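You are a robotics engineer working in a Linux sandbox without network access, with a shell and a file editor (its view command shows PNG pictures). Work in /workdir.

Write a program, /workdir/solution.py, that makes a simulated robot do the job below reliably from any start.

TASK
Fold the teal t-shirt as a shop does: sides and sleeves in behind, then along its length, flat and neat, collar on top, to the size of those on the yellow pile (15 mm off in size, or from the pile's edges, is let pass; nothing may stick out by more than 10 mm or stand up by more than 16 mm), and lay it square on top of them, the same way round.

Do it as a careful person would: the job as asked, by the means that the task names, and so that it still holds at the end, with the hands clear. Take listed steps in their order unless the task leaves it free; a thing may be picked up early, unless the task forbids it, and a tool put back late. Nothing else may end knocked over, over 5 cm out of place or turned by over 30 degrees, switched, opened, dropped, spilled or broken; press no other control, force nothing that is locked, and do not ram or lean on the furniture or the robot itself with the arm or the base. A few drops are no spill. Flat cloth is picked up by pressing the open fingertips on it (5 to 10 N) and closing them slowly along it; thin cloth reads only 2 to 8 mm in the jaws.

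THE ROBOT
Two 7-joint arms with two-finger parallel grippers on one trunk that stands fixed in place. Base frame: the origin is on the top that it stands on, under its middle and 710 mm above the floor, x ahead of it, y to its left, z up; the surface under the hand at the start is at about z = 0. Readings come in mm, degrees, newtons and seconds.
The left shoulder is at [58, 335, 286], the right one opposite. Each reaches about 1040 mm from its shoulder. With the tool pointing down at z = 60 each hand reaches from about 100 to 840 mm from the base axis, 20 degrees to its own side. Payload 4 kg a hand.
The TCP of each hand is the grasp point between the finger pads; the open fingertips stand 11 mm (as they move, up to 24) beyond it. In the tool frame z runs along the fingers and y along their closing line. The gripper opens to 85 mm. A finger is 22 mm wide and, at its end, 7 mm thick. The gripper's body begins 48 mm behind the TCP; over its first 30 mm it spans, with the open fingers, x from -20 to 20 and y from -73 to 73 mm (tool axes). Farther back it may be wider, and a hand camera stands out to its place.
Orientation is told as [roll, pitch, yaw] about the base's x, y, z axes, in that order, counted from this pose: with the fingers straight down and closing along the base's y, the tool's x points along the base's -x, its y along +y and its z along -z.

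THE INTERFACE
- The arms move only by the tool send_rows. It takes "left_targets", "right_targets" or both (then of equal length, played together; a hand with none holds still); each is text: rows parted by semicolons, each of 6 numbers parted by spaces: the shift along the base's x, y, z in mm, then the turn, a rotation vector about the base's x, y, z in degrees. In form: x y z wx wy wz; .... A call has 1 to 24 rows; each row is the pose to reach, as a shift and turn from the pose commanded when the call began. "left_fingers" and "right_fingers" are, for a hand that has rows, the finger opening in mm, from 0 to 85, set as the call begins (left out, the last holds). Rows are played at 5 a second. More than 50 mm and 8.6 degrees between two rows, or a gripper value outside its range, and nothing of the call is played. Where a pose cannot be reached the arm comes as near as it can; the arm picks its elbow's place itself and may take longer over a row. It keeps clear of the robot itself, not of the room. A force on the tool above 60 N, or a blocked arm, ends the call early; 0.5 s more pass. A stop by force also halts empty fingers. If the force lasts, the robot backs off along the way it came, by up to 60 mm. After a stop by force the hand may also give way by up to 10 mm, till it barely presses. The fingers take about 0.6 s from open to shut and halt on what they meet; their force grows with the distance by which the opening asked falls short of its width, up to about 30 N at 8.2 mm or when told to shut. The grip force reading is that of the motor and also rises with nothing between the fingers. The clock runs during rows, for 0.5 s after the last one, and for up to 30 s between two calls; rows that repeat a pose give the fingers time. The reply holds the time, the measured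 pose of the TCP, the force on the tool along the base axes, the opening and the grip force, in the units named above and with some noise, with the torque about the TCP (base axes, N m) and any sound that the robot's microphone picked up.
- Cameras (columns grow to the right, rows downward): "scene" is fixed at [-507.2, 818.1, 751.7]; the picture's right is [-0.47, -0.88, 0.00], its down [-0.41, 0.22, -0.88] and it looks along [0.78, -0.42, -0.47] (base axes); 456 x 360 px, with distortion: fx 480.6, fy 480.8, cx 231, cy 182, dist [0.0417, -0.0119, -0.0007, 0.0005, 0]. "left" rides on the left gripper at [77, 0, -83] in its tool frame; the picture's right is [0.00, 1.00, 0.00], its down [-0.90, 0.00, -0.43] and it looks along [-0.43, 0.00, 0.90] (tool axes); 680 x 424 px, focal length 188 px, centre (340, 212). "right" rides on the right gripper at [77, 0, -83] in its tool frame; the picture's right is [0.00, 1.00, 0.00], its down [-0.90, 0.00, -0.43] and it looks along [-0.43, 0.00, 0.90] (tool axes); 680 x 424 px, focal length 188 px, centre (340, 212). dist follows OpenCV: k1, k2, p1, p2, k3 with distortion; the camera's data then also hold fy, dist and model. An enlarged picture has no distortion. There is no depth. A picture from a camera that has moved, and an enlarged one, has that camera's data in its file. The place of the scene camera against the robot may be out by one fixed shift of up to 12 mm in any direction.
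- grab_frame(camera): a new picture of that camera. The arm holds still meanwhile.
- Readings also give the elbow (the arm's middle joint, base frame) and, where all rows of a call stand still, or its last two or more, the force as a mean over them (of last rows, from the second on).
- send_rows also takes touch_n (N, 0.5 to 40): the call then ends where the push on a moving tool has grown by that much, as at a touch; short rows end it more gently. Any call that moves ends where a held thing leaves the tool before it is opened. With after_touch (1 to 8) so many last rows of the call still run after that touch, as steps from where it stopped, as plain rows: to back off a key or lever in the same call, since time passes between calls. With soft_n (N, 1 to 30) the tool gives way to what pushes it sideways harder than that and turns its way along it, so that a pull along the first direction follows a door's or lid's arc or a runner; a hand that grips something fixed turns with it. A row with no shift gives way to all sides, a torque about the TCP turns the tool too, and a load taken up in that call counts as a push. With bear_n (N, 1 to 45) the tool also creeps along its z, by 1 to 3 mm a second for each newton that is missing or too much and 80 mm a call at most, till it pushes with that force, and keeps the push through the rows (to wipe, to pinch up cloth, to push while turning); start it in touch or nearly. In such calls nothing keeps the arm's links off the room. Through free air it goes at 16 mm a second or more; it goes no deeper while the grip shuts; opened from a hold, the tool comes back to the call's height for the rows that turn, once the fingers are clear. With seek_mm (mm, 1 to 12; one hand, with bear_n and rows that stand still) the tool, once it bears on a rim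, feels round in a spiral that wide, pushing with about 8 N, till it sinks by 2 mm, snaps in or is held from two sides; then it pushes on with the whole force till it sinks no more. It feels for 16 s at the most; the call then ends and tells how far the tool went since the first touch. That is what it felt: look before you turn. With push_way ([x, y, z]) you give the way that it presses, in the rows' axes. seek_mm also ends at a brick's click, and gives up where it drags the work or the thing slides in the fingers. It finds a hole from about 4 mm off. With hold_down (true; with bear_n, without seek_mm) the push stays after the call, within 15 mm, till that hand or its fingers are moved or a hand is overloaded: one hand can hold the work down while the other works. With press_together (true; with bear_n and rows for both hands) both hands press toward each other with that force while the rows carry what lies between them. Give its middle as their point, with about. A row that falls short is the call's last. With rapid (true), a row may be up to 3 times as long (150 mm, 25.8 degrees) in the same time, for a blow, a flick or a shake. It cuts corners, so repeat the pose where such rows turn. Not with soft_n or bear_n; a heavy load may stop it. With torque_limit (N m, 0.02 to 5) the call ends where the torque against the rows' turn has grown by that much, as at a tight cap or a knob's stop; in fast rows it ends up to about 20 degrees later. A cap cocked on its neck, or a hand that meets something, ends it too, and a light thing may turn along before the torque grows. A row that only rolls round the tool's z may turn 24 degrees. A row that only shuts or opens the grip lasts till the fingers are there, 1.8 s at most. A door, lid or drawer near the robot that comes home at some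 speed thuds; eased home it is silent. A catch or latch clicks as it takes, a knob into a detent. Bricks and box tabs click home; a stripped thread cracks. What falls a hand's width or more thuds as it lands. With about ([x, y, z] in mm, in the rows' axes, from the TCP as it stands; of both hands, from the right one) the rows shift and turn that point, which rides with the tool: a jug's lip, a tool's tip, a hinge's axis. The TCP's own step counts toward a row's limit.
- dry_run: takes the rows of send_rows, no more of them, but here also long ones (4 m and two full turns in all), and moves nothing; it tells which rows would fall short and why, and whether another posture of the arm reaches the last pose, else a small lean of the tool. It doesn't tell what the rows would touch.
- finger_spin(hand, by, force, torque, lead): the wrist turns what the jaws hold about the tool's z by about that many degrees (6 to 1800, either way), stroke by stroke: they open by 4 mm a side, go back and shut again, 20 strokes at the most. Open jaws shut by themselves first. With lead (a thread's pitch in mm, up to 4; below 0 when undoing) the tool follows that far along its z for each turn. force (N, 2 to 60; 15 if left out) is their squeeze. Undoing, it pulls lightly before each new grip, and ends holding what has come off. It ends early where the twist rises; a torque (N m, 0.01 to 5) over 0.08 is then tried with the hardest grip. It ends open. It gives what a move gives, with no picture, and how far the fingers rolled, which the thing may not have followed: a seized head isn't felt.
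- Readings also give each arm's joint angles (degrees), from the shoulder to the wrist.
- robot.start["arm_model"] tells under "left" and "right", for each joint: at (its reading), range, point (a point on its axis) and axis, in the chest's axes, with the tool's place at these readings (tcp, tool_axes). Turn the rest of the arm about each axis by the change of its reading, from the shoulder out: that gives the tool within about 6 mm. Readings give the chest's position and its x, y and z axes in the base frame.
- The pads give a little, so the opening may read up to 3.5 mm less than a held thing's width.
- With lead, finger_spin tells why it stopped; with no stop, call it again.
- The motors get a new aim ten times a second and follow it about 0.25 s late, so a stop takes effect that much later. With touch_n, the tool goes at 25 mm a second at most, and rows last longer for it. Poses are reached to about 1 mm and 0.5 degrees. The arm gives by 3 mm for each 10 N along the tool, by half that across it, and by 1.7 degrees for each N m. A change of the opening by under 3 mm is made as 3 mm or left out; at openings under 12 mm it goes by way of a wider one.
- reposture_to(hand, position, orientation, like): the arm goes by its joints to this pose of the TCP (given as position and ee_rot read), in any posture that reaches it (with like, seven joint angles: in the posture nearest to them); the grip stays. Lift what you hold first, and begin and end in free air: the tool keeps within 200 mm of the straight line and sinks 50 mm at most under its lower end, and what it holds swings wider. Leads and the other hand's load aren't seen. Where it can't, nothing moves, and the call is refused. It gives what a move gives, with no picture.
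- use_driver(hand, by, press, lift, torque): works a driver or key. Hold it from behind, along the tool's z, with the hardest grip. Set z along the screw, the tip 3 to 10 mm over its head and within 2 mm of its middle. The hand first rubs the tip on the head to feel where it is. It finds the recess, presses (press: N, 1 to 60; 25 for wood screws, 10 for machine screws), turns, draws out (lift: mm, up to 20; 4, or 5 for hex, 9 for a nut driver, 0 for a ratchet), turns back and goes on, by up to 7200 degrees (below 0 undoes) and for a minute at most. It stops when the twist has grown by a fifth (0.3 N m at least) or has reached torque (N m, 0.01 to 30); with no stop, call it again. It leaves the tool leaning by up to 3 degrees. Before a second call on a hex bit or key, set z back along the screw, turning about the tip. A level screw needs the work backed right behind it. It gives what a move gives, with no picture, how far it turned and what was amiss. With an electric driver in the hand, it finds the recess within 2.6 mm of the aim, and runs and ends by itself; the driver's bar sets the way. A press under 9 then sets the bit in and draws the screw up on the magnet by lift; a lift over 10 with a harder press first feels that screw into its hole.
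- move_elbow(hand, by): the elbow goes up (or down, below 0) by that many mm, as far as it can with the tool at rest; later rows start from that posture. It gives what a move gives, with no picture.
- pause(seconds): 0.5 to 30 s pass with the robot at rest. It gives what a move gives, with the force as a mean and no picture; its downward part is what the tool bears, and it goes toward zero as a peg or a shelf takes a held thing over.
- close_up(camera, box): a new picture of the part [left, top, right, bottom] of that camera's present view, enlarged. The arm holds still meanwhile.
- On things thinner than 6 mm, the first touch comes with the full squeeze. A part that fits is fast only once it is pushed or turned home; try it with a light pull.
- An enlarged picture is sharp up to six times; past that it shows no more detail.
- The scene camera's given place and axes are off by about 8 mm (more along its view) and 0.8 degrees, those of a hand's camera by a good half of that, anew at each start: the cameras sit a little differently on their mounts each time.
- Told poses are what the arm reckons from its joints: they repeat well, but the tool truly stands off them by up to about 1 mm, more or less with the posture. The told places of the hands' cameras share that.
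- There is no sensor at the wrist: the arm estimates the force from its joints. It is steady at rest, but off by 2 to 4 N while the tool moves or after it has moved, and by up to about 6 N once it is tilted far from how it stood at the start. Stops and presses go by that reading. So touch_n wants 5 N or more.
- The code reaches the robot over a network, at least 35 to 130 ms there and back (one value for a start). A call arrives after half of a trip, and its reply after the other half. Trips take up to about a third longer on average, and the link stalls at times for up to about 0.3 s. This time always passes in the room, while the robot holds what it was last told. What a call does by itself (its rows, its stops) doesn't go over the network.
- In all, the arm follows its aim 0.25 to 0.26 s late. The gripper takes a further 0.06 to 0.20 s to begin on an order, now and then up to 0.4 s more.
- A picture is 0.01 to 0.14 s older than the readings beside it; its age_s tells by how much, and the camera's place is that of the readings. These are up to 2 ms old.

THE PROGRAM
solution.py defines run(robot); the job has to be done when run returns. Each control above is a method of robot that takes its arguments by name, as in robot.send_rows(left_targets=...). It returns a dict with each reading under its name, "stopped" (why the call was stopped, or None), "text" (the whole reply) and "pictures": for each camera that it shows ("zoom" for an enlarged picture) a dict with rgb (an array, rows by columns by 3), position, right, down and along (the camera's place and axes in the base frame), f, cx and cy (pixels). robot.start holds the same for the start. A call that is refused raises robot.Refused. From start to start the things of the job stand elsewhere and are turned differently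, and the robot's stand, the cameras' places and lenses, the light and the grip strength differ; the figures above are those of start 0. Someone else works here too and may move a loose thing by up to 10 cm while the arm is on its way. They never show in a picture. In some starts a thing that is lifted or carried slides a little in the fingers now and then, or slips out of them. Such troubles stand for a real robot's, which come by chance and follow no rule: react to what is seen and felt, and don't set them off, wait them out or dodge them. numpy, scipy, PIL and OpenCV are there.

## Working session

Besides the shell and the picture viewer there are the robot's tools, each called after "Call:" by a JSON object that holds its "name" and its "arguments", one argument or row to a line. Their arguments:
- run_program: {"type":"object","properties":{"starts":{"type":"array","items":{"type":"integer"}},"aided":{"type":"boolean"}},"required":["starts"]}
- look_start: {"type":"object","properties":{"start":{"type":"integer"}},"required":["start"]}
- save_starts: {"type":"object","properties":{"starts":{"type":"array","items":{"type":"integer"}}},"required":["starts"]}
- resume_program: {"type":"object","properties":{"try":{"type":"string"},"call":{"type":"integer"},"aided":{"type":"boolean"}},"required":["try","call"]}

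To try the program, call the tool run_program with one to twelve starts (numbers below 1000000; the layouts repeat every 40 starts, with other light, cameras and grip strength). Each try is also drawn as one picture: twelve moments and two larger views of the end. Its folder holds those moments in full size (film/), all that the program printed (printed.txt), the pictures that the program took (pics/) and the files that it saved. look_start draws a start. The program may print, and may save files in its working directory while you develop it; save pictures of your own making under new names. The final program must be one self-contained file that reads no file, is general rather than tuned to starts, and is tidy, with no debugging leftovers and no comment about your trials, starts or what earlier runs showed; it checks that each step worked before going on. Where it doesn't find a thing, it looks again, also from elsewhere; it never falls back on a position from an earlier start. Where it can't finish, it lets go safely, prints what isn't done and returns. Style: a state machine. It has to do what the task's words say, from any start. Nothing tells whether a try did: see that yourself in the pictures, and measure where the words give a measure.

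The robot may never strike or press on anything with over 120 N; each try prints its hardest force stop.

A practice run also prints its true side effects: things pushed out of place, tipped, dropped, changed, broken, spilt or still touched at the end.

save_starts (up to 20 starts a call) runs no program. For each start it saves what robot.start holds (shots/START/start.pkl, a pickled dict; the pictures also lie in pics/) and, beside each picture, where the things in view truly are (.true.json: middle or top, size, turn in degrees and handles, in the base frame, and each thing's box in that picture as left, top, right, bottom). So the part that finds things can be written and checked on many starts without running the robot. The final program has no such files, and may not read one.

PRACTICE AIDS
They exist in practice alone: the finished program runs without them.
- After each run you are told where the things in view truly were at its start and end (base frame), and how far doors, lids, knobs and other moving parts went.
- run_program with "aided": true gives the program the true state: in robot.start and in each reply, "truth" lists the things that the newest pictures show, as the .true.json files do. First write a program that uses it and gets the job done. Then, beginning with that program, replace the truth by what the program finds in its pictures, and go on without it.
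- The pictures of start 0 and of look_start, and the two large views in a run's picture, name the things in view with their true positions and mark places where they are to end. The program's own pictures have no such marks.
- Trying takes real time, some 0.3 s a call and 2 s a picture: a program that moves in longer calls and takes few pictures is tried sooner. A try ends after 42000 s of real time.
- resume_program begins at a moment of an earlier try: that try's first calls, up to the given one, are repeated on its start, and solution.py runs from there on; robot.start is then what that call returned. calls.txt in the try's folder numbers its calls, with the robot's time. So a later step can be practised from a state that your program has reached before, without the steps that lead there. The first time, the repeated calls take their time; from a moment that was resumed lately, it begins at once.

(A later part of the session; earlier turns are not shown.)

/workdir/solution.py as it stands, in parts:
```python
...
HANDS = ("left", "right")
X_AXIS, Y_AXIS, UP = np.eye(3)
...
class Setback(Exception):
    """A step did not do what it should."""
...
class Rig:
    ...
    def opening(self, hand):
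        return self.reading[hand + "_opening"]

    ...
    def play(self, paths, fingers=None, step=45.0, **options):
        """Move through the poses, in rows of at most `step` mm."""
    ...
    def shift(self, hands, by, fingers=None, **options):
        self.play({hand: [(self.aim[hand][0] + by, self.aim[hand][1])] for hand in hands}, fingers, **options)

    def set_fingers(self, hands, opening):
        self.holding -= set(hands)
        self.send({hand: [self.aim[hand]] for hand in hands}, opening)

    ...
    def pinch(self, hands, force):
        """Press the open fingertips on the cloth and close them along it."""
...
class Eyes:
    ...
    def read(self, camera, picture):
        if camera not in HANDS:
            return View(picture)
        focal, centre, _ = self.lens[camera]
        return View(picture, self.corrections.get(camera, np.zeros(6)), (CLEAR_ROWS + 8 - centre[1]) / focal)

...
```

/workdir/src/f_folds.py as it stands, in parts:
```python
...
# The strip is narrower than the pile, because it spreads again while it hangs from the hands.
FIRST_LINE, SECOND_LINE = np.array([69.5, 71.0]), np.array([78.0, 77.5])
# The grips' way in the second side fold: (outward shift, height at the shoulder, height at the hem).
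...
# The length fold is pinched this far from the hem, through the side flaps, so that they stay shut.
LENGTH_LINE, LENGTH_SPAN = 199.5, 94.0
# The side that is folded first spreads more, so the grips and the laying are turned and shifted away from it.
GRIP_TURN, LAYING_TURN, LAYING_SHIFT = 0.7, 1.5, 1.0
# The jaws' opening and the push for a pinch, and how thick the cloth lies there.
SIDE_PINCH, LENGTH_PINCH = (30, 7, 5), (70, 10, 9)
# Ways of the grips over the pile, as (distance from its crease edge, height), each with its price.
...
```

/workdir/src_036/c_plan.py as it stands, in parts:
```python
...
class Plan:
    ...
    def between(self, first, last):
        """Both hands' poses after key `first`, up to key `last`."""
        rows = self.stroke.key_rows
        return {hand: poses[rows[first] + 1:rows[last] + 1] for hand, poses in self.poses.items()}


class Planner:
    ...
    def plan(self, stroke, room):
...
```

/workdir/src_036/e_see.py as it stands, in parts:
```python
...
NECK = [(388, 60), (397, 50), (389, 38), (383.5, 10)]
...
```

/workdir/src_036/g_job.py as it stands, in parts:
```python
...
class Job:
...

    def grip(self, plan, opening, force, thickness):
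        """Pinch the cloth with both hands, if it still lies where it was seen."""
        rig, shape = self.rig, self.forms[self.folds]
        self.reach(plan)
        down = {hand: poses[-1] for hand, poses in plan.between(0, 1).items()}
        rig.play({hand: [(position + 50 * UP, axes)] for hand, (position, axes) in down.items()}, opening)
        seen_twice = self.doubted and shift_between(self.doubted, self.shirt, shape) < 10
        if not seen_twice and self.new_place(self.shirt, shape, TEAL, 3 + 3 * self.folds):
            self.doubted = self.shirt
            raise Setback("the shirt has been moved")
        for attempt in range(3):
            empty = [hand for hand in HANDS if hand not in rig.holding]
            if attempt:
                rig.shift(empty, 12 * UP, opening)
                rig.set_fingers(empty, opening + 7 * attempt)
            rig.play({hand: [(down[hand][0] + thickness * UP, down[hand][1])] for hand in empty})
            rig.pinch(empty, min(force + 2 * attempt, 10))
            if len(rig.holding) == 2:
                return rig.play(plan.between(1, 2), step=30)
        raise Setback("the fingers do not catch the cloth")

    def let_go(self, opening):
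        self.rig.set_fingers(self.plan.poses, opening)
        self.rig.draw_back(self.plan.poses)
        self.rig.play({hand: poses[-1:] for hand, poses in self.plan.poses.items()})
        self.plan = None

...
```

```bash
cd /workdir; cat src/d_rig.py; sed -n 1,60p src/e_see.py; cat fin2.py; cat fin.py
```

```text
# ---------------------------------------------------------------- moving the robot

ROWS_PER_CALL = 14
ARM_GIVE = 0.55  # mm for each newton along the tool
EMPTY_JAWS = 1.2
# Ways to lift an arm clear: its swing, the upper arm's rise and the elbow's bend, in degrees.
LIFTS = [(0, 14, 0), (0, 26, 18), (22, 16, 10), (-22, 16, 10), (45, 22, 18), (-45, 22, 18)]


class Rig:
    """The robot's controls, in absolute poses."""

    def __init__(self, robot):
        self.robot, self.reading, self.random = robot, robot.start, np.random.default_rng(2)
        self.chains = {hand: Chain(robot.start, hand) for hand in HANDS}
        self.aim = {hand: self.pose(hand) for hand in HANDS}
        self.holding = set()

    def pose(self, hand):
        turned = Rotation.from_euler("xyz", self.reading[hand + "_ee_rot"], degrees=True)
        return np.array(self.reading[hand + "_position"], float), turned.as_matrix() @ TOOL_DOWN

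    def joints(self, hand):
        return np.array(self.reading[hand + "_joint angles"], float)

    def opening(self, hand):
        return self.reading[hand + "_opening"]

    def row(self, hand, position, axes):
        twist = Rotation.from_matrix(axes @ self.aim[hand][1].T).as_rotvec(degrees=True)
        return " ".join(f"{value:.2f}" for value in np.r_[position - self.aim[hand][0], twist])

    def send(self, paths, fingers=None, **options):
        """One call of rows; `paths` holds a list of poses for each hand that moves."""
        for hand, path in paths.items():
            options[hand + "_targets"] = "; ".join(self.row(hand, *pose) for pose in path)
            if fingers is not None:
                options[hand + "_fingers"] = float(fingers)
        try:
            self.reading = self.robot.send_rows(**options)
            fault = self.reading["stopped"]
        except self.robot.Refused as refusal:
            self.reading, fault = self.robot.pause(seconds=0.5), str(refusal)
        for hand, path in paths.items():
            (position, axes), (goal, turned) = self.pose(hand), path[-1]
            if "bear_n" in options:
                goal = np.r_[goal[:2], position[2] - ARM_GIVE * options["bear_n"]]
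            elif not fault and np.linalg.norm(position - goal) > 15:
                fault = f"the {hand} hand fell short"
            elif np.linalg.norm(self.reading[hand + "_ft_force"]) < 4:
                goal = position
            self.aim[hand] = (position, axes) if fault else (goal, turned)
        for hand in [hand for hand in self.holding if self.opening(hand) < EMPTY_JAWS]:
            self.holding.remove(hand)
            fault = f"the cloth slipped from the {hand} hand"
        if fault:
            raise Setback(fault)

    def play(self, paths, fingers=None, step=45.0, **options):
        """Move through the poses, in rows of at most `step` mm."""
        rows = {hand: [self.aim[hand]] for hand in paths}
        for goals in zip(*paths.values()):
            legs = {}
            for hand, (position, axes) in zip(paths, goals):
                here, turned = rows[hand][-1]
                legs[hand] = here, turned, position - here, Rotation.from_matrix(axes @ turned.T).as_rotvec()
            count = int(1 + max(max(np.linalg.norm(shift) / step, np.degrees(np.linalg.norm(twist)) / 8)
                                for _, _, shift, twist in legs.values()))
            for hand, (here, turned, shift, twist) in legs.items():
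                rows[hand] += [(here + share * shift, Rotation.from_rotvec(share * twist).as_matrix() @ turned)
                               for share in np.arange(1, count + 1) / count]
        total = len(next(iter(rows.values())))
        for chunk in np.array_split(np.arange(1, total), -(-(total - 1) // ROWS_PER_CALL)):
            self.send({hand: [path[i] for i in chunk] for hand, path in rows.items()}, fingers, **options)

    def shift(self, hands, by, fingers=None, **options):
        self.play({hand: [(self.aim[hand][0] + by, self.aim[hand][1])] for hand in hands}, fingers, **options)

    def set_fingers(self, hands, opening):
        self.holding -= set(hands)
        self.send({hand: [self.aim[hand]] for hand in hands}, opening)

    def press(self, hands, force):
        self.send({hand: [(self.aim[hand][0] - depth * UP, self.aim[hand][1]) for depth in (1.5, 3, 3)]
                   for hand in hands}, bear_n=force, push_way=[0, 0, -1])

    def pinch(self, hands, force):
        """Press the open fingertips on the cloth and close them along it."""
        self.press(hands, force)
        try:
            self.send({hand: [self.aim[hand]] for hand in hands}, 0, bear_n=force, push_way=[0, 0, -1])
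        except Setback:
            self.set_fingers(hands, 0)
        self.holding |= {hand for hand in hands if self.opening(hand) > EMPTY_JAWS}

    def draw_back(self, hands):
        """Draw open fingers out of the cloth along their own length."""
        self.play({hand: [(self.aim[hand][0] - 22 * self.aim[hand][1][:, 2] + 10 * UP, self.aim[hand][1])]
                   for hand in hands})

    def postures_near(self, hand, joints, room, count):
        """`joints` and random postures like it, with their limbs and how badly each is placed."""
        swing, rise, fold, twist = self.random.uniform([-130, -10, -15, -60], [130, 50, 60, 60], (count, 4)).T
        change = np.column_stack([swing, -rise, 0 * rise, fold, 0 * rise, rise - fold, twist])
        postures = joints + np.vstack([np.zeros(7), change])
        limbs, tcp = self.chains[hand].limbs(postures)
        trouble = 2 * arm_trouble(self.chains[hand], postures, limbs, room) + short_of(tcp[:, 2], 150)
        return postures, limbs, trouble

    def aside(self, hand, way, room, sight=None):
        """Joints for the other arm that keep it clear of a hand's limbs on their `way`, and out of its sight."""
        other = other_hand(hand)
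        postures, limbs, cost = self.postures_near(other, self.joints(other), room, 500)
        cost += 2 * short_of(gap_between(limbs[:, None], way).min(1), 45)
        cost += 0.01 * np.abs(postures - postures[0]).sum(1)
        if sight is not None:
            cost += 0.5 * short_of(segment_gaps(sight, limbs[:, 1:]) - LIMB_RADII[1:], 25).max((-1, -2))
        return {other: postures[np.argmin(cost)]}

    def stops(self, hand, goal, room, extra):
        """Postures that an arm may pass through on its way to `goal`, with `extra` random ones near each end."""
        here = self.joints(hand)
        stops = [here, goal, (here + goal) / 2]
        for end in (here, goal):
            stops += [end + [swing, -rise, 0, fold, 0, rise - fold, 0] for swing, rise, fold in LIFTS]
            postures, _, trouble = self.postures_near(hand, end, room, 10 * extra)
            stops += list(postures[1:][np.argsort(trouble[1:], kind="stable")[:extra]])
        return np.array(stops)

    def leg_troubles(self, hand, stops, room):
        """Trouble of each joint move between a hand's stops, for each stop of the other arm."""
        chain, nodes, other = self.chains[hand], stops[hand], other_hand(hand)
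        share = np.linspace(0, 1, 13)[:, None]
        joints = nodes[:, None, None] * (1 - share) + nodes[None, :, None] * share
        limbs, tcp = chain.limbs(joints)
        stray = np.linalg.norm(tcp - tcp[:, :, :1] * (1 - share) - tcp[:, :, -1:] * share, axis=-1)
        floor = min(140, tcp[0, 0, 0, 2] - 3, tcp[1, 1, 0, 2] - 3)
        trouble = arm_trouble(chain, joints, limbs, room) + short_of(150, stray) + short_of(tcp[..., 2], floor)
        gaps = np.array([gap_between(limbs, still) for still in self.chains[other].limbs(stops[other])[0]])
        return (trouble + short_of(gaps, ARM_GAP))[..., 1:].max(-1)

    def route_through(self, stops, room):
        """The cheapest order of one-armed moves from each arm's first stop to its second, and its worst trouble."""
        size = len(stops["left"])
        trouble, cost = np.zeros((2,) + (size,) * 4)
        for hand in HANDS:
            legs = self.leg_troubles(hand, stops, room)
            lengths = 10 + np.abs(stops[hand][:, None] - stops[hand]).max(-1) / 20
            for still in range(size):
                place = np.s_[:, still, :, still] if hand == "left" else np.s_[still, :, still, :]
                trouble[place], cost[place] = legs[still], lengths + 4 * legs[still]
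        _, before = csgraph.dijkstra(cost.reshape(size ** 2, -1), indices=0, return_predecessors=True)
        node = tuple(int(np.abs(stops[hand][1] - stops[hand][0]).max() > 0.01) for hand in HANDS)
        moves, worst = [], 0.0
        while node != (0, 0):
            last = divmod(int(before[node[0] * size + node[1]]), size)
            moved = int(node[0] == last[0])
            moves.insert(0, (HANDS[moved], stops[HANDS[moved]][node[moved]]))
            node, worst = last, max(worst, trouble[last + node])
        return moves, worst

    def route(self, goals, room, tries=(0, 4, 4, 4)):
        """Moves that bring empty hands to the joint angles in `goals`, and the worst trouble on the way."""
        routes = []
        for extra in tries:
            stops = {hand: self.stops(hand, goals.get(hand, self.joints(hand)), room, extra) for hand in HANDS}
            routes.append(self.route_through(stops, room))
            if routes[-1][1] < SLIGHT_TROUBLE:
                break
        return min(routes, key=lambda route: route[1])

    def travel(self, moves, trouble):
        if trouble > MOST_TROUBLE:
            raise Setback("the arms find no clear way")
        for hand, joints in moves:
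            position, axes, _, _ = self.chains[hand].forward(joints)
            orientation = Rotation.from_matrix(axes @ TOOL_DOWN).as_euler("xyz", degrees=True)
            try:
                self.reading = self.robot.reposture_to(hand=hand, position=position.tolist(),
                                                       orientation=orientation.tolist(), like=joints.tolist())
            except self.robot.Refused:
                way = self.chains[hand].forward(np.linspace(self.joints(hand), joints, 13)[1:])
                self.play({hand: list(zip(*way[:2]))})
                continue
            self.aim[hand] = self.pose(hand) if self.reading["stopped"] else (position, axes)
            if self.reading["stopped"]:
                raise Setback(self.reading["stopped"])


# ---------------------------------------------------------------- reading pictures

def joined(right, left):
    """A whole outline, counter-clockwise in (u, v), from its two halves."""
    return np.vstack([np.array(right, float) * [1, -1], left[::-1]])


# Half outlines, with u from the hem edge toward the collar.
NECK = [(388, 60), (397, 50), (389, 38), (383.5, 10)]
OPEN_SIDE = [(0, 148.5), (231, 150.5), (217, 187), (296, 236), (335, 179), (352, 146), *NECK]
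FIRST_SIDE, STRIP_SIDE = [(0, 65), (385, 67), *NECK], [(0, 75), (380, 78), *NECK]
PILE_SIDE = [(0, 20), (4, 55), (10, 76), (21, 83), (156, 85), (168, 78), (180, 55), (189, 45), (183, 18)]
SHIRT, STRIP, PILE = (joined(half, half) for half in (OPEN_SIDE, STRIP_SIDE, PILE_SIDE))
HALF_FOLDED = {-1: joined(FIRST_SIDE, OPEN_SIDE), 1: joined(OPEN_SIDE, FIRST_SIDE)}
# The top shirt of the pile: its box in its own frame, its top, and the height of its visible rim.
PILE_LOW, PILE_HIGH = np.array([-3.5, -90.0]), np.array([195.5, 90.0])
PILE_MIDDLE, PILE_TOP, PILE_RIM = 96.0, 41.0, 30.0
PACKET_TOP = PILE_TOP + 13
CLEAR_ROWS = 222  # Below this row a hand camera sees its own fingers.


class View:
    """A picture, with the means to lay it flat on a level plane."""

    def __init__(self, picture, correction=np.zeros(6), clear_slope=np.inf):
        self.told = np.array(picture["position"], float), np.array([picture[n] for n in ("right", "down", "along")]).T
        self.eye, self.axes = self.corrected(correction)
        self.focal = np.array([picture["f"], picture.get("fy", picture["f"])])
        self.centre = np.array([picture["cx"], picture["cy"]])
        self.radial = picture.get("dist", [0, 0])[:2]
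        self.clear_slope = clear_slope
        self.rgb = cv2.GaussianBlur(np.asarray(picture["rgb"], np.float32), (0, 0), 0.7)

    def corrected(self, correction):
        """The camera's place and axes, given its shift and turn on the mount."""
        eye, axes = self.told
        return eye + axes @ correction[:3], axes @ Rotation.from_rotvec(correction[3:], degrees=True).as_matrix()

    def project(self, points):
        """Pixels of points, and whether they are in clear sight."""
        rays = (points - self.eye) @ self.axes
        slope = rays[..., :2] / np.maximum(rays[..., 2:], 1)
        square = np.minimum((slope ** 2).sum(-1, keepdims=True), 1)
        pixels = self.centre + self.focal * slope * (1 + self.radial[0] * square + self.radial[1] * square ** 2)
        steep = self.eye[2] - points[..., 2] > 0.3 * np.linalg.norm(rays, axis=-1)
        inside = ((pixels > 1) & (pixels < np.array(self.rgb.shape[1::-1]) - 2)).all(-1)
        return pixels, inside & steep & (rays[..., 2] > 1) & (slope[..., 1] < self.clear_slope)

    def shades(self, points):
        """How teal and how yellow a grid of points looks, and which of them are in sight."""
        pixels, seen = self.project(points)
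        red, green, blue = np.moveaxis(cv2.remap(self.rgb, pixels.astype(np.float32), None, cv2.INTER_LINEAR), -1, 0)
        light = (red + green + blue) / 3 + 8
        teal, yellow = ((green + blue) / 2 - red) / light, (green - blue) / light
        return {"teal": np.where(np.abs(yellow + 0.04) < 0.21, teal, np.minimum(teal, 0.1)),
                "yellow": np.where(np.abs(red - green - 0.3 * light) < 0.3 * light, yellow, np.minimum(yellow, 0.3)),
                "seen": seen}

# dev runs: measure from the stored check_packet picture with the program's own calibration and the TRUE pile frame
import sys,glob,re,cv2,numpy as np,sol as S
from v2 import *
ims=[];G={}
for a in sys.argv[1:]:
  for d in sorted(glob.glob('runs/'+a)):
    L=open(d+'/log.txt').read().split('\n');var=[l[8:] for l in L if l.startswith('VARIANT')];var=var[0] if var else ''
    R=load(d,'check_packet');Z=load(d,'check_packetz')
    if not R: print(d,'no packet');continue
    r=R[0];pf=S.Frame(*r['pile']).moved(96,0)
    v=S.View(r['pic'],r['corr'],(230-212)/188);out,seen=S.trace(v,S.Sheet(pf,(-250,-250),(250,250),54,1),S.TEAL);P=pf.local(out)[:,:2]
    lo=np.array([-99.5,-90])-P.min(0);hi=P.max(0)-[99.5,90];w=[np.ptp(P[np.abs(P[:,0]-u)<4,1]) for u in (-70,-30,10,50)]
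    t=teal(r) if r['truth'] else None;C=pf.local(np.array([*t['own_corners'],t['neck']]))[:,1] if t else np.zeros(5)
    jaws=['/'.join(re.search(r'op (\S+)',L[i+k])[1] for k in (1,2)) for i,l in enumerate(L) if l.startswith('shut')]
    G.setdefault(var,[]).append((d[-4:],[lo[0],hi[0],lo[1],hi[1],lo[1]+hi[1],w[0],w[2],180+lo[1]+hi[1]-w[0],*C,t['top_z'] if t else 0],jaws[-1]))
    im=rect(fix(Z[0]),pf.origin,pf.heading,-125,125,-120,120,.95,54);cv2.rectangle(im,(int(30/.95),int(25.5/.95)),(int(210/.95),int(224.5/.95)),(0,0,255),1)
    cv2.putText(im,d[-4:]+' '+var,(5,15),0,.45,(0,0,255),1);ims.append((var,im))
print('     crease collar right left dwid | w0 wmid flare | hemL hemR slvR slvL neck | top')
for k,rows in sorted(G.items()):
    print(k)
    for n,x,j in rows: print(n,' '.join('%5.0f'%y for y in x),j)
    X=np.array([x for _,x,_ in rows]);print('mean',' '.join('%5.1f'%y for y in X.mean(0)));print('sd  ',' '.join('%5.1f'%y for y in X.std(0)))
cv2.imwrite('tmp/m.png',mont([im for _,im in sorted(ims,key=lambda x:x[0])],6))
# fin.py run-glob...   independent end measurement for clean runs: calibrate the hand camera on the TRUE flat shirt, then rectify the last picture in the TRUE pile frame
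import sys,glob,json,cv2,numpy as np,os
from scipy import optimize
import sol as S
from mont import mont
import lay
ROWS=[]
ENDS={2060:(-58,190,-33),2063:(-81,149,-42),2064:(418,655,-89),2071:(172,586,-59),2073:(180,642,-65),2046:(182,659,-67),2055:(255,556,-57)}
def load(f):
    p=json.load(open(f[:-4]+'.json'));p['rgb']=cv2.imread(f)[:,:,::-1];return p
def measure(d,piles={}):
    n=int(d.split('start')[-1]);o,a,pc,b=lay.layout(n);shirt=S.Frame(o,a)
    if n in ENDS: pc=np.array([*ENDS[n][:2],0]); b=ENDS[n][2]+90
    fs=sorted(f for f in glob.glob(d+'/pics/*.png') if 'scene' not in f);hand='left' if 'left' in fs[-1] else 'right'
    sl=(S.CLEAR_ROWS+8-212)/188
    sight=[]
    for f in fs:
        if hand not in f or os.path.basename(f).startswith('000'): continue
        v=S.View(load(f),clear_slope=sl);out,seen=S.trace(v,S.Sheet(shirt,(-130,-370),(530,370),3,1.5),S.TEAL)
        if len(out)>200 and seen>0.8 and np.mean(np.abs(S.distances(shirt.local(out),S.SHIRT))<14)>0.85: sight.append((v,out))
    rays=[(out[::3]-v.eye)@v.axes for v,out in sight]
    def mis(x):
        e=[x/[3,3,3,.3,.3,.3]]
        for (v,out),own in zip(sight,rays):
            eye,ax=v.corrected(x);w=own@ax.T;P=eye+w*(3-eye[2])/w[:,2:]
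            e.append(.4*S.distances(shirt.local(P),S.SHIRT))
        return np.concatenate(e)
    corr=optimize.least_squares(mis,np.full(6,.01),loss='soft_l1').x
    v=S.View(load(fs[-1]),corr,sl);pile=S.Frame(pc,b)
    sh=S.Sheet(pile,(-140,-135),(140,135),54,0.7);px,_=v.project(sh.points)
    im=cv2.remap(np.ascontiguousarray(load(fs[-1])['rgb'][:,:,::-1]),px.astype('f4'),None,cv2.INTER_CUBIC)[::-1,::-1].copy()
    cv2.rectangle(im,(int(45/.7),int(40.5/.7)),(int(225/.7),int(239.5/.7)),(0,0,255),1)
    out,seen=S.trace(v,S.Sheet(pile,(-250,-250),(250,250),54,1),S.TEAL);P=pile.local(out)[:,:2]
    lo=np.array([-99.5,-90])-P.min(0);hi=P.max(0)-[99.5,90]
    w=[np.ptp(P[np.abs(P[:,0]-u)<4,1]) for u in (-70,-30,10,50,75)]
    print(n,'views',len(sight),'crease %+.0f collar %+.0f right %+.0f left %+.0f | dlen %+.0f dwid %+.0f'%(lo[0],hi[0],lo[1],hi[1],lo[0]+hi[0],lo[1]+hi[1]),'widths',np.round(w),'|',open(d+'/printed.txt').read().strip()[-32:])
    def side(sg,u): q=P[np.abs(P[:,0]-u)<4,1]; return q.max() if sg>0 else q.min()
    c=P[(P[:,0]<-80)&(np.abs(P[:,1])<55)];ang=-np.degrees(np.polyfit(c[:,1],c[:,0],1)[0])
    (cx,cy),(w1,w2),th=cv2.minAreaRect(P.astype('f4'));th=(th+45)%90-45
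    ROWS.append([n,len(sight),lo[0],hi[0],lo[1],hi[1],side(-1,-70),side(1,-70),side(-1,60),side(1,60),ang,th])
    cv2.putText(im,str(n),(5,15),0,.5,(0,0,255),1);return im
if __name__=='__main__':
    ims=[measure(d) for g in sys.argv[1:] for d in sorted(glob.glob('runs/'+g))]
    cv2.imwrite('tmp/m.png',mont(ims,4))
    R=np.array([r for r in ROWS if r[1]]);np.set_printoptions(suppress=True,linewidth=160,precision=1)
    print('n views crease collar right left | R,L at crease | R,L at shoulder | crease angle, rect angle');print(R);print(R.mean(0)[2:]);print(R.std(0)[2:])
```

```bash
cd /workdir; cat src/dev9.py; python fin2.py '038*'; for d in runs/04[0-3]*; do echo $d; grep -A2 '^shut' $d/log.txt | grep -o 'op [0-9.]*' | tr '\n' ' '; grep edge_line $d/log.txt; done; grep -H edge_line runs/038*/log.txt
```

```text
def second(robot, run_dir, way=None, shots=False, step=30, after=None, pre=None):
    job, spy = resume_job(robot, run_dir); rig = job.rig
    r = [pickle.load(open(f, 'rb')) for f in sorted(glob.glob('/workdir/runs/%s/v*_fold_second_side.pkl' % run_dir))][0]
    job.shirt, job.side, job.folds = Frame(*r['shirt']), -1, 1; base = job.shirt
    line = [l for l in open('/workdir/runs/%s/log.txt' % run_dir) if l.startswith('plan fold_second')][-1]
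    style, numbers = ast.literal_eval(line[line.index('{'):line.index('}') + 1]), np.array(ast.literal_eval(line[line.rindex('['):]), float)
    lines = np.array([77.5, 77.0]) if run_dir < '037' else np.array([78.0, 77.5])
    plan = job.plan = Plan(job.planner, side_stroke(job.shirt, 1, lines, way or SECOND_WAY), style, numbers, job.room)
    rig.holding = set(HANDS); log('WAY', way, step)
    def shot():
        spy.tag = 'lay'; v = View(spy.start['pictures']['scene']); px = v.project(np.vstack([base.box((-20, -90), (420, 150), z) for z in (0, 150)]))[0]
        spy.close_up('scene', [int(x) for x in (*np.maximum(px.min(0), 0), *np.minimum(px.max(0), v.rgb.shape[1::-1]))])
        for h in HANDS: spy.grab_frame(h)
        t = spy.truth['shirt']; log('OWN', t['top_z'], base.local(np.array([*t['own_corners'], t['neck']])).round().astype(int).tolist())
    if pre: pre(job, plan)
    rig.play(plan.between(1, 2), step=30)
    if shots:
        for k in range(2, len(plan.stroke.key_rows) - 2): rig.play(plan.between(k, k + 1), step=step); shot()
    else: rig.play(plan.between(2, -2), step=step)
    if after: after(job, plan)
    job.let_go(24); job.folds = 2; job.shirt = job.shirt.moved(0, 52)
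    job.check_shirt(); t = spy.truth['shirt']; spy.tag = 'measure_pile'; spy.grab_frame('scene')
    log('END', t['top_z'], job.shirt.local(np.array([*t['own_corners'], t['neck']])).round().astype(int).tolist())
    print('END', t['top_z'])

def repinch(opening, force, hands=('right',)):
    def f(job, plan):
        rig = job.rig; down = {h: p[-1] for h, p in plan.between(0, 1).items()}
        for h in HANDS:
            if h not in hands: rig.aim[h] = (rig.aim[h][0] - ARM_GIVE * 7 * UP, rig.aim[h][1])
        rig.holding -= set(hands)
        if len(hands) == 1: rig.shift(hands, 12 * UP, 30)
        rig.set_fingers(hands, opening)
        rig.play({h: [(down[h][0] + 5 * UP, down[h][1])] for h in hands}); rig.pinch(hands, force)
        print('jaws', opening, force, [rig.opening(h) for h in HANDS])
    return f
def run(robot):
    d = {2081: '038_start2081', 1100: '034_start1100'}[START]
    if robot.start['left_opening'] < 10: second(robot, d, pre=repinch(37, 9))
    else: second(robot, d, pre=repinch(40, 7, HANDS))
     crease collar right left dwid | w0 wmid flare | hemL hemR slvR slvL neck | top
56.0
2081    -3     1    -2   -17   -19   144   152    17     0   -55    50   -37    -3    82 7.1/8.4
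2085    -2     5    -8     1    -7   157   168    16    28   -27    42   -49     7    68 7.2/7.2
2089    -2     8    -8     5    -3   157   167    20    38    -9    46   -41    10    70 8.1/8.1
2092     4    -0   -14    -1   -15   155   162    10    20    -0    56   -39     8    69 8.4/6.8
2098     0     6   -15     2   -13   143   157    24    33    -9    58   -45     9    72 7.3/8.9
2107     0     2   -13    -2   -15   153   162    12    31   -25    59   -50     3    70 6.7/8.5
mean  -0.5   3.5 -10.0  -2.0 -12.0 151.5 161.3  16.5  25.0 -21.0  51.9 -43.4   5.8  71.8
sd     2.7   3.0   4.5   7.1   5.4   5.8   5.5   4.7  12.4  17.9   6.5   5.0   4.2   4.7
74.0
2121     1     3     2     2     4   154   175    30    48   -14    40   -50     4    71 8.0/8.0
2125    -0     2    -9    -4   -13   152   165    15    22   -15    55   -58     4    70 6.8/7.1
2129    -3     1     3     2     5   154   173    31    39   -15    42   -48     0    68 7.7/7.0
2132     1     4    11     3    14   157   178    37    51    -6    18   -54     3    69 7.5/7.2
2138     2     5    -4     1    -3   154   169    23    43   -19    38   -50    11    69 7.5/8.8
2147    -1     0    -1    -2    -3   151   168    26    41    10    39   -55     5    71 7.6/5.9
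mean  -0.5   2.3   0.3   0.3   0.7 153.7 171.3  27.0  40.8  -9.7  38.8 -52.6   4.6  69.7
sd     1.6   1.5   6.2   2.5   8.4   1.9   4.4   6.9   9.5   9.6  10.9   3.4   3.2   1.1
runs/040_start2081
op 3.6 op 4.8   edge_line (-1, [-68.7, -76.3])
  edge_line (1, [75.8, 72.8])
runs/041_start2081
op 4.1 op 4.1   edge_line (-1, [-74.5, -76.7])
  edge_line (1, [68.6, 72.6])
runs/042_start1100
op 4.3 op 4.0   edge_line (-1, [-72.5, -76.8])
  edge_line (1, [74.5, 76.4])
runs/043_start1100
op 5.0 op 5.0   edge_line (-1, [-79.4, -78.7])
  edge_line (1, [77.3, 78.3])
runs/038_start2081/log.txt:  edge_line (-1, [-72.2, -75.8])
runs/038_start2081/log.txt:  edge_line (1, [75.2, 71.3])
runs/038_start2085/log.txt:  edge_line (-1, [-74.1, -80.1])
runs/038_start2085/log.txt:  edge_line (1, [74.0, 79.8])
runs/038_start2089/log.txt:  edge_line (-1, [-75.4, -78.4])
runs/038_start2089/log.txt:  edge_line (1, [76.3, 78.0])
runs/038_start2092/log.txt:  edge_line (-1, [-74.5, -76.9])
runs/038_start2092/log.txt:  edge_line (1, [74.2, 76.9])
runs/038_start2098/log.txt:  edge_line (-1, [-69.0, -76.6])
runs/038_start2098/log.txt:  edge_line (1, [74.3, 76.3])
runs/038_start2107/log.txt:  edge_line (-1, [-75.6, -75.1])
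runs/038_start2107/log.txt:  edge_line (1, [75.7, 75.8])
runs/038_start2121/log.txt:  edge_line (-1, [-74.2, -76.3])
runs/038_start2121/log.txt:  edge_line (1, [73.2, 76.5])
runs/038_start2125/log.txt:  edge_line (-1, [-74.4, -78.1])
runs/038_start2125/log.txt:  edge_line (1, [73.9, 78.4])
runs/038_start2129/log.txt:  edge_line (-1, [-74.5, -77.8])
runs/038_start2129/log.txt:  edge_line (1, [74.2, 78.2])
runs/038_start2132/log.txt:  edge_line (-1, [-74.2, -81.5])
runs/038_start2132/log.txt:  edge_line (1, [74.9, 79.6])
runs/038_start2138/log.txt:  edge_line (-1, [-76.1, -77.3])
runs/038_start2138/log.txt:  edge_line (1, [77.1, 76.3])
runs/038_start2147/log.txt:  edge_line (-1, [-72.7, -78.5])
runs/038_start2147/log.txt:  edge_line (1, [73.6, 78.0])
```

```bash
cd /workdir; for d in runs/03[3-58]*; do [ -f $d/log.txt ] && echo $d $(grep -A2 '^shut' $d/log.txt | grep -o 'op [0-9.]*' | cut -c4- | tr '\n' ' '); done; cat sp.py | head -50
```

```text
runs/033_start1071
runs/034_start1080 4.0 4.0 4.0 3.3 7.7 6.8
runs/034_start1086 3.6 3.6 4.4 4.8 9.2 7.2
runs/034_start1091 4.4 4.1 4.1 3.3 7.0 6.7
runs/034_start1092 4.4 3.6 3.6 4.1 6.8 7.1
runs/034_start1095 4.0 3.6 4.0 4.0 7.2 7.6
runs/034_start1099 4.4 4.4 4.0 3.3 6.8 7.3
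runs/034_start1100 3.6 4.0 4.3 2.6 7.6 7.3
runs/034_start1103 3.6 3.6 3.2 3.6 8.4 7.2
runs/034_start1104 3.9 3.9 3.9 3.7 6.9 7.6
runs/034_start1111 4.2 3.0 4.2 4.2 6.8 6.5
runs/034_start1113 4.0 3.5 4.0 4.0 7.2 6.7
runs/034_start1117 3.6 3.1 4.0 4.3 7.6 7.2
runs/035_start1123 4.0 3.6 4.4 3.6 7.2 8.5
runs/035_start1126 4.0 3.7 3.7 3.7 7.1 6.8
runs/035_start1127 4.2 4.2 3.0 3.0 6.8 6.5
runs/035_start1132 4.4 4.0 3.6 4.0 8.4 7.2
runs/035_start1135 4.4 3.7 3.7 4.1 7.5 7.1
runs/035_start1139 4.2 3.4 4.2 3.4 7.6 7.6
runs/035_start1140 3.5 3.5 3.5 3.5 8.0 8.0
runs/035_start1143 3.6 4.0 4.3 3.6 8.3 7.9
runs/035_start1149 4.0 3.6 4.0 3.6 7.2 6.8
runs/035_start1151 4.0 3.6 4.0 3.6 7.2 7.2
runs/035_start1153 3.7 3.1 4.1 4.1 8.5 8.5
runs/035_start1180 3.5 4.5 3.5 4.0 6.4 7.7
runs/038_start2081 4.3 4.1 3.6 2.8 7.1 8.4
runs/038_start2085 4.3 3.5 4.3 4.1 7.2 7.2
runs/038_start2089 3.9 3.9 3.6 4.8 8.1 8.1
runs/038_start2092 4.0 2.9 2.9 3.2 8.4 6.8
runs/038_start2098 3.6 4.3 3.3 3.6 7.3 8.9
runs/038_start2107 3.7 4.4 4.1 3.7 6.7 8.5
runs/038_start2121 4.0 4.0 3.5 4.0 8.0 8.0
runs/038_start2125 3.6 4.4 3.6 3.6 6.8 7.1
runs/038_start2129 4.5 4.5 3.5 3.8 7.7 7.0
runs/038_start2132 4.3 3.2 4.3 4.1 7.5 7.2
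runs/038_start2138 3.5 4.0 4.5 3.5 7.5 8.8
runs/038_start2147 4.1 4.1 4.1 3.5 7.6 5.9
import sys,numpy as np,sol as S,lay
for n in map(int,sys.argv[1:]):
    o,a,pc,b=lay.layout(n);st=lay.start(n);ch={h:S.Chain(st,h) for h in S.HANDS}
    shirt=S.Frame(o,a);pile=S.Frame(pc,b).moved(-96,0)
    known=[([np.array(st[h+'_position']) for h in S.HANDS],110),([np.array(st[h+'_elbow']) for h in S.HANDS],62),(shirt.at(*S.SHIRT.T),130),(pile.box(S.PILE_LOW,S.PILE_HIGH),150)]
    room=S.Room(ch,known);strip=shirt.moved(0,7);out=[]
    for span in (94,74,56):
        S.LENGTH_SPAN=span;p=S.Planner(ch).plan(S.length_stroke(strip,-1,pile,S.LAYING_WAYS[0][0]),room)
        out.append('%d: tr %4.1f cost %4.1f pitch %3.0f %3.0f'%(span,p.trouble,p.cost,p.numbers[1],p.numbers[7]))
    print(n,' | '.join(out),flush=True)
```

```bash
cd /workdir; cp -r src src_038; cp solution.py tmp/solution_038.py
python - <<'E'
import re
p='src/f_folds.py';s=open(p).read()
s=s.replace("np.array([69.5, 71.0]), np.array([78.0, 77.5])","np.array([74.5, 75.5]), np.array([82.0, 81.0])")
s=s.replace("LENGTH_LINE, LENGTH_SPAN = 199.5, 94.0","LENGTH_LINE, LENGTH_SPAN = 199.5, 58.0")
s=s.replace("GRIP_TURN, LAYING_TURN, LAYING_SHIFT = 0.7, 1.5, 1.0","GRIP_TURN, LAYING_TURN, LAYING_SHIFT = 0.4, 0.9, 2.0")
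s=s.replace("""# The jaws' opening and the push for a pinch, and how thick the cloth lies there.
SIDE_PINCH, LENGTH_PINCH = (30, 7, 5), (70, 10, 9)""","""# For a pinch: the jaws' opening, the push, how thick the cloth lies, and what the jaws read with all layers caught.
SIDE_PINCH, LENGTH_PINCH = (40, 7, 5, 3.15), (70, 10, 9, 5.5)""")
open(p,'w').write(s)
p='src/e_see.py';s=open(p).read()
s=s.replace("[(0, 65), (385, 67), *NECK], [(0, 75), (380, 78), *NECK]","[(0, 70), (385, 72), *NECK], [(0, 80), (380, 82), *NECK]")
open(p,'w').write(s)
p='src/g_job.py';s=open(p).read()
old=s[s.index("        for attempt in range(3):\n            empty ="):s.index("    def let_go(self, opening)")]
new='''        hands = HANDS
        for attempt in range(3):
            if attempt:
                rig.shift(hands, 12 * UP, opening)
                rig.set_fingers(hands, opening + 5 * attempt)
            rig.play({hand: [(down[hand][0] + thickness * UP, down[hand][1])] for hand in hands})
            rig.pinch(hands, min(force + 2 * attempt, 10))
            hands = [hand for hand in HANDS if rig.opening(hand) < full]
            if not hands:
                break
        if len(rig.holding) < 2:
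            raise Setback("the fingers do not catch the cloth")
        rig.play(plan.between(1, 2), step=30)

'''
s=s.replace(old,new).replace("def grip(self, plan, opening, force, thickness):","def grip(self, plan, opening, force, thickness, full):")
open(p,'w').write(s)
E
cat src/c_plan.py; sed -n 60,200p src/e_see.py
```

```text
# ---------------------------------------------------------------- planning a two-handed stroke

ARM_GAP = 22.0
SLIGHT_TROUBLE, MOST_TROUBLE = 5.0, 18.0  # How far, in mm, a move may eat into its margins.
FINGER_WIDTH = 22.0
SHUT_REACH, OPEN_REACH = 24.0, 11.0  # How far the fingertips stand beyond the TCP.
# A hand that rolls winds cloth round its fingertip, and, once it leans over the cloth, round the whole finger.
TIP_RADIUS, FINGER_RADIUS, LEANING_ROLL = 5.0, 16.0, -10.0


class Stroke:
    """The way of the fingertips: of two grips `span` apart on one crease, or of one hand if that is 0.

    A key is (frame, z, lean, stage). The crease lies along the frame's u with its middle at the
    origin, and the cloth is laid down toward -v. `lean` raises the grip at +u over the other.
    `stage` runs from 0 (pinch) over 1 (lifted) and 2 (carried) to 3 (laid down). A hand that ends
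    rolled over the laid cloth stays higher by `relief` for each degree, so that its knuckle keeps off it.
    """

    def __init__(self, span, keys, swing=0.0, relief=0.0, pitch=0.0, reach=SHUT_REACH, step=60.0):
        self.span, self.swing, self.relief, self.pitch, self.reach = span, swing, relief, pitch, reach
        table = np.array([[*frame.origin[:2], z, frame.heading, lean, stage] for frame, z, lean, stage in keys])
        table[:, 3] = np.unwrap(table[:, 3], period=360)
        rows, self.key_rows = [table[0]], [0]
        for a, b in zip(table, table[1:]):
            count = max(1, int(np.ceil(max(np.linalg.norm((b - a)[:3]) / step, abs(b - a)[3] / 6))))
            rows.extend(np.linspace(a, b, count + 1)[1:])
            self.key_rows.append(len(rows) - 1)
        rows = np.array(rows)
        self.middle, self.heading, self.lean, self.stage = rows[:, :3], rows[:, 3], rows[:, 4], rows[:, 5]

    def poses(self, style, hand, numbers):
        """TCP positions and tool axes of one hand, for each set of `numbers`."""
        end, flip = style[hand]
        _, pitch, pitch_change, *rolls = numbers[:, :6].T if hand == "left" else numbers[:, 6:12].T
        blend = np.array([np.interp(self.stage, range(4), row) for row in np.eye(4)])
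        roll = np.column_stack(rolls) @ blend[1:]
        pitch = self.pitch + pitch[:, None] + pitch_change[:, None] * np.clip(self.stage - 1, 0, 1)
        swing = np.sin(np.pi * np.clip(self.stage - 1, 0, 1))[:, None] * numbers[:, None, 12:14] * self.swing
        along = turn(UP, self.heading) @ X_AXIS * self.span + self.lean[:, None] * UP
        axes = tool_axes(self.heading, roll, pitch, flip)
        tips = self.middle + end * along / 2 + np.pad(swing, ((0, 0), (0, 0), (0, 1)))
        leaning = short_of(roll, LEANING_ROLL)
        tips += np.radians(FINGER_RADIUS * leaning - TIP_RADIUS * roll)[..., None] * (turn(UP, self.heading) @ Y_AXIS)
        tips[..., 2] += FINGER_WIDTH / 2 * np.abs(axes[..., 2, 0]) + self.relief * leaning * blend[3]
        return tips - self.reach * axes[..., 2], axes


class Plan:
    """A stroke, with the poses and postures that carry it out."""

    def __init__(self, planner, stroke, style, numbers, room):
        self.stroke, self.style, self.numbers = stroke, style, numbers
        (self.trouble,), joints = planner.roll_out(stroke, style, numbers[None], room)
        self.cost = self.trouble + numbers ** 2 @ planner.PRICE
        self.joints = {hand: track[0] for hand, track in joints.items()}
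        self.poses = {hand: list(zip(*(part[0] for part in stroke.poses(style, hand, numbers[None]))))
                      for hand in style}

    def between(self, first, last):
        """Both hands' poses after key `first`, up to key `last`."""
        rows = self.stroke.key_rows
        return {hand: poses[rows[first] + 1:rows[last] + 1] for hand, poses in self.poses.items()}


class Planner:
    """Finds how the hands must lean, and the postures to begin in, for a stroke to be within reach."""

    # For each hand: swivel, pitch, its change in the carry, and roll at stages 1 to 3. Then the carry's swing.
    SPREAD = np.array([20, 22, 8, 15, 20, 20] * 2 + [12, 12], float)
    BOUND = np.array([70, 55, 45, 50, 55, 55] * 2 + [45, 45], float)
    PRICE = np.array([0.2, 1.0, 4.0, 0.4, 1.0, 0.8] * 2 + [0.2, 0.2]) / 400

    def __init__(self, chains):
        self.chains = chains
        self.random = np.random.default_rng(0)

    def roll_out(self, stroke, style, numbers, room):
        """Trouble along the stroke, and each hand's joints, for each set of numbers."""
        trouble, limbs, joints = 0.0, {}, {}
        for hand in style:
            chain, index = self.chains[hand], HANDS.index(hand)
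            position, axes = stroke.poses(style, hand, numbers)
            track = [chain.posture(position[:, 0], axes[:, 0], numbers[:, 6 * index])]
            for row in range(1, position.shape[1]):
                track.append(chain.follow(track[-1], position[:, row], axes[:, row]))
            joints[hand] = np.stack(track, 1)
            limbs[hand], tcp = chain.limbs(joints[hand])
            haste = np.abs(np.diff(joints[hand], axis=1, prepend=joints[hand][:, :1])).max(-1)
            trouble = trouble + (arm_trouble(chain, joints[hand], limbs[hand], room)
                                 + short_of(1.5, np.linalg.norm(tcp - position, axis=-1))
                                 + short_of(22, haste))
        if len(style) == 2:
            trouble = trouble + short_of(gap_between(*limbs.values()), ARM_GAP)
        else:
            trouble = trouble + short_of(self.chains[other_hand(hand)].clearance(limbs[hand]), 110)
        return 0.7 * trouble.max(1) + 0.6 * trouble.mean(1), joints

    def improve(self, stroke, room, search, rounds, count=70):
        """Cross-entropy search that goes on from an earlier one."""
        for _ in range(rounds):
            numbers = self.random.multivariate_normal(search["mean"], search["spread"], count)
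            numbers = np.clip(np.vstack([search["best"], search["mean"], numbers]), -self.BOUND, self.BOUND)
            trouble, _ = self.roll_out(stroke, search["style"], numbers, room)
            cost = trouble + numbers ** 2 @ self.PRICE
            order = np.argsort(cost)[:count // 6]
            steps = numbers[order] - search["mean"]
            search.update(best=numbers[order[0]], cost=cost[order[0]], mean=numbers[order].mean(0),
                          spread=0.6 * search["spread"] + 0.4 * steps.T @ steps / len(order) + 0.1 * np.eye(14))

    def plan(self, stroke, room):
        if stroke.span:
            styles = [{"left": (end, left), "right": (-end, right)}
                      for end in (1, -1) for left in (0, 1) for right in (0, 1)]
        else:
            styles = [{hand: (0, flip)} for hand in HANDS for flip in (0, 1)]
        searches = [dict(style=style, best=np.zeros(14), mean=np.zeros(14), spread=np.diag(self.SPREAD ** 2))
                    for style in styles]
        for keep, rounds in ((8, 2), (4, 4), (2, 8), (1, 16)):
            searches = searches[:keep]
            for search in searches:
                self.improve(stroke, room, search, rounds)
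            searches.sort(key=lambda search: search["cost"])
            if searches[0]["cost"] < 0.05:
                break
        return Plan(self, stroke, searches[0]["style"], searches[0]["best"], room)


class Colour:
    """The shade that marks a cloth: `sure` inside it, `edge` on its outline, `bare` beside it."""

    def __init__(self, name, sure, edge, bare):
        self.name, self.sure, self.edge, self.bare = name, sure, edge, bare


TEAL, YELLOW = Colour("teal", 0.27, 0.11, -0.07), Colour("yellow", 0.5, 0.45, 0.36)


class Sheet:
    """A level grid of points in a frame."""

    def __init__(self, frame, low, high, z, pitch):
        self.frame, self.low, self.z, self.pitch = frame, np.array(low, float), z, pitch
        self.u, self.v = np.meshgrid(*(np.arange(a, b, pitch) for a, b in zip(low, high)), indexing="ij")
        self.points = frame.at(self.u, self.v, z)

    def at(self, rows, columns):
        return self.frame.at(self.low[0] + self.pitch * rows, self.low[1] + self.pitch * columns, self.z)


def evidence(views, sheet, colour):
    """+1 where any view shows the cloth, below 0 where they show something else, 0 where unknown."""
    cloth, bare = np.zeros((2, *sheet.u.shape), bool)
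    for view in views:
        shade = view.shades(sheet.points)
        cloth |= shade["seen"] & (shade[colour.name] > colour.sure)
        bare |= shade["seen"] & (shade[colour.name] < colour.bare)
    cloth = ndimage.binary_fill_holes(ndimage.binary_opening(cloth, iterations=2))
    return np.where(cloth, 1.0, -0.4 * bare).astype(np.float32)


def best_match(votes, sheet, shape, headings=range(-180, 180, 5)):
    """The place of a shape that agrees best with the votes, the share of it seen there, and their overlap."""
    middle = (shape.min(0) + shape.max(0)) / 2
    half = int(np.linalg.norm(shape - middle, axis=1).max() / sheet.pitch) + 7
    size, padded, best = 2 * half + 1, np.pad(votes, half), (-np.inf,)
    for heading in headings:
        corners = np.round((shape - middle) @ turn(UP, heading)[:2, :2].T / sheet.pitch + half).astype(np.int32)
        inside = cv2.fillPoly(np.zeros((size, size), np.uint8), [corners[:, ::-1].copy()], 1)
        stencil = (1.6 * inside - 0.6 * cv2.dilate(inside, np.ones((11, 11), np.uint8))).astype(np.float32)
        _, score, _, (column, row) = cv2.minMaxLoc(cv2.matchTemplate(padded, stencil, cv2.TM_CCORR))
        if score > best[0]:
            covered = padded[row:row + size, column:column + size][inside > 0]
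            frame = Frame(sheet.at(row, column), sheet.frame.heading + heading).moved(*-middle)
            overlap = (covered > 0).sum() / max(1, (votes > 0).sum() + (covered < 0).sum())
            best = score, frame, (covered > 0).mean(), overlap
    return best[1:]


def trace(view, sheet, colour):
    """The outline of the largest patch of a colour where it is in clear sight, and how much of it that is."""
    shade = view.shades(sheet.points)
    cloth = ndimage.binary_opening(shade["seen"] & (shade[colour.name] > colour.edge), iterations=2)
    patches, count = ndimage.label(cloth)
    weights = ndimage.sum(shade[colour.name] > colour.sure, patches, range(count + 1))[1:]
    if not count or weights.max() * sheet.pitch ** 2 < 4000:
        return np.zeros((0, 3)), 0.0
    patch = (patches == 1 + np.argmax(weights)).astype(np.uint8)
    columns, rows = max(cv2.findContours(patch, cv2.RETR_EXTERNAL, cv2.CHAIN_APPROX_NONE)[0], key=len)[::2, 0].T
    beside = ndimage.binary_dilation((shade["teal"] < TEAL.bare) & (patch == 0), iterations=6)
    clear = (beside & ndimage.binary_erosion(shade["seen"], iterations=3))[rows, columns]
    return sheet.at(rows[clear], columns[clear]), clear.mean()


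def distances(points, shape):
    """Signed distances of (u, v) points from a shape's outline, outside being positive."""
    sides = np.roll(shape, -1, 0) - shape
    offsets = points[:, None, :2] - shape
    offsets = offsets - np.clip((offsets * sides).sum(-1) / (sides ** 2).sum(-1), 0, 1)[..., None] * sides
    nearest = np.linalg.norm(offsets, axis=-1).argmin(1)
    offset, side = offsets[np.arange(len(points)), nearest], sides[nearest]
    return np.linalg.norm(offset, axis=1) * np.sign(offset[:, 0] * side[:, 1] - offset[:, 1] * side[:, 0])


def fit_shape(outline, frame, shape):
    """The frame near `frame` in which a shape lies on an outline, and the share of the outline that fits."""
    if len(outline) < 30:
        return frame, 0.0
    pivot = frame.moved(shape[:, 0].mean(), 0)

    def place(numbers):
        return pivot.moved(*numbers).moved(-shape[:, 0].mean(), 0)

    numbers = np.zeros(3)
    for loss, scale in (("soft_l1", 8), ("cauchy", 2)):
        numbers = optimize.least_squares(lambda x: distances(place(x).local(outline), shape), numbers,
                                         loss=loss, f_scale=scale, diff_step=1e-3, x_scale=[3, 3, 1]).x
    return place(numbers), np.mean(np.abs(distances(place(numbers).local(outline), shape)) < 7)


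def fit_pile(outline, heading):
    """The frame of the pile's top shirt, whichever way round it lies, and the share of the outline that fits."""
    middle = Frame((outline.min(0) + outline.max(0)) / 2, heading)
    fits = [fit_shape(outline, middle.moved(0, 0, by).moved(-PILE_MIDDLE, 0), PILE) for by in range(0, 360, 45)]
    return min(fits, key=lambda fit: np.minimum(np.abs(distances(fit[0].local(outline), PILE)), 12).mean())


def shift_between(first, second, shape):
    """How far a shape's points lie apart in two frames, on average."""
    return np.linalg.norm(first.at(*shape.T) - second.at(*shape.T), axis=1).mean()


def surround(shape, margin):
    """The u and v of eight points that lie `margin` outside a shape."""
    ways = (turn(UP, np.arange(22.5, 360, 45)) @ X_AXIS)[:, :2]
    return (shape[np.argmax(shape @ ways.T, 0)] + margin * ways).T


def calibrate(sightings, frame):
    """A camera's shift and turn on its mount, and the flat shirt's frame, from (view, outline) pairs."""
    rays = [(outline[::3] - view.eye) @ view.axes for view, outline in sightings]

    def misfit(numbers):
        errors = [numbers[3:] / [3, 3, 3, 0.3, 0.3, 0.3]]
        for (view, outline), own in zip(sightings, rays):
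            eye, axes = view.corrected(numbers[3:])
            ways = own @ axes.T
            points = eye + ways * (outline[0, 2] - eye[2]) / ways[:, 2:]
            errors.append(0.4 * np.clip(distances(frame.moved(*numbers[:3]).local(points), SHIRT), -25, 25))
        return np.concatenate(errors)

    numbers = optimize.least_squares(misfit, np.full(9, 0.01), loss="soft_l1").x
    return numbers[3:], frame.moved(*numbers[:3])


def edge_line(points, side, low, high):
    """Offset and slope of one side's edge between u = `low` and `high`, for (u, v) points."""
    middle = (points[:, 1].min() + points[:, 1].max()) / 2
    edge = points[(points[:, 0] > low) & (points[:, 0] < high) & (side * (points[:, 1] - middle) > 0)]
    if len(edge) < 10:
        raise Setback("an edge of the shirt is out of sight")
    return optimize.least_squares(lambda x: x[0] + x[1] * edge[:, 0] - edge[:, 1], [np.median(edge[:, 1]), 0],
                                  loss="cauchy", f_scale=2, x_scale=[100, 1]).x
```

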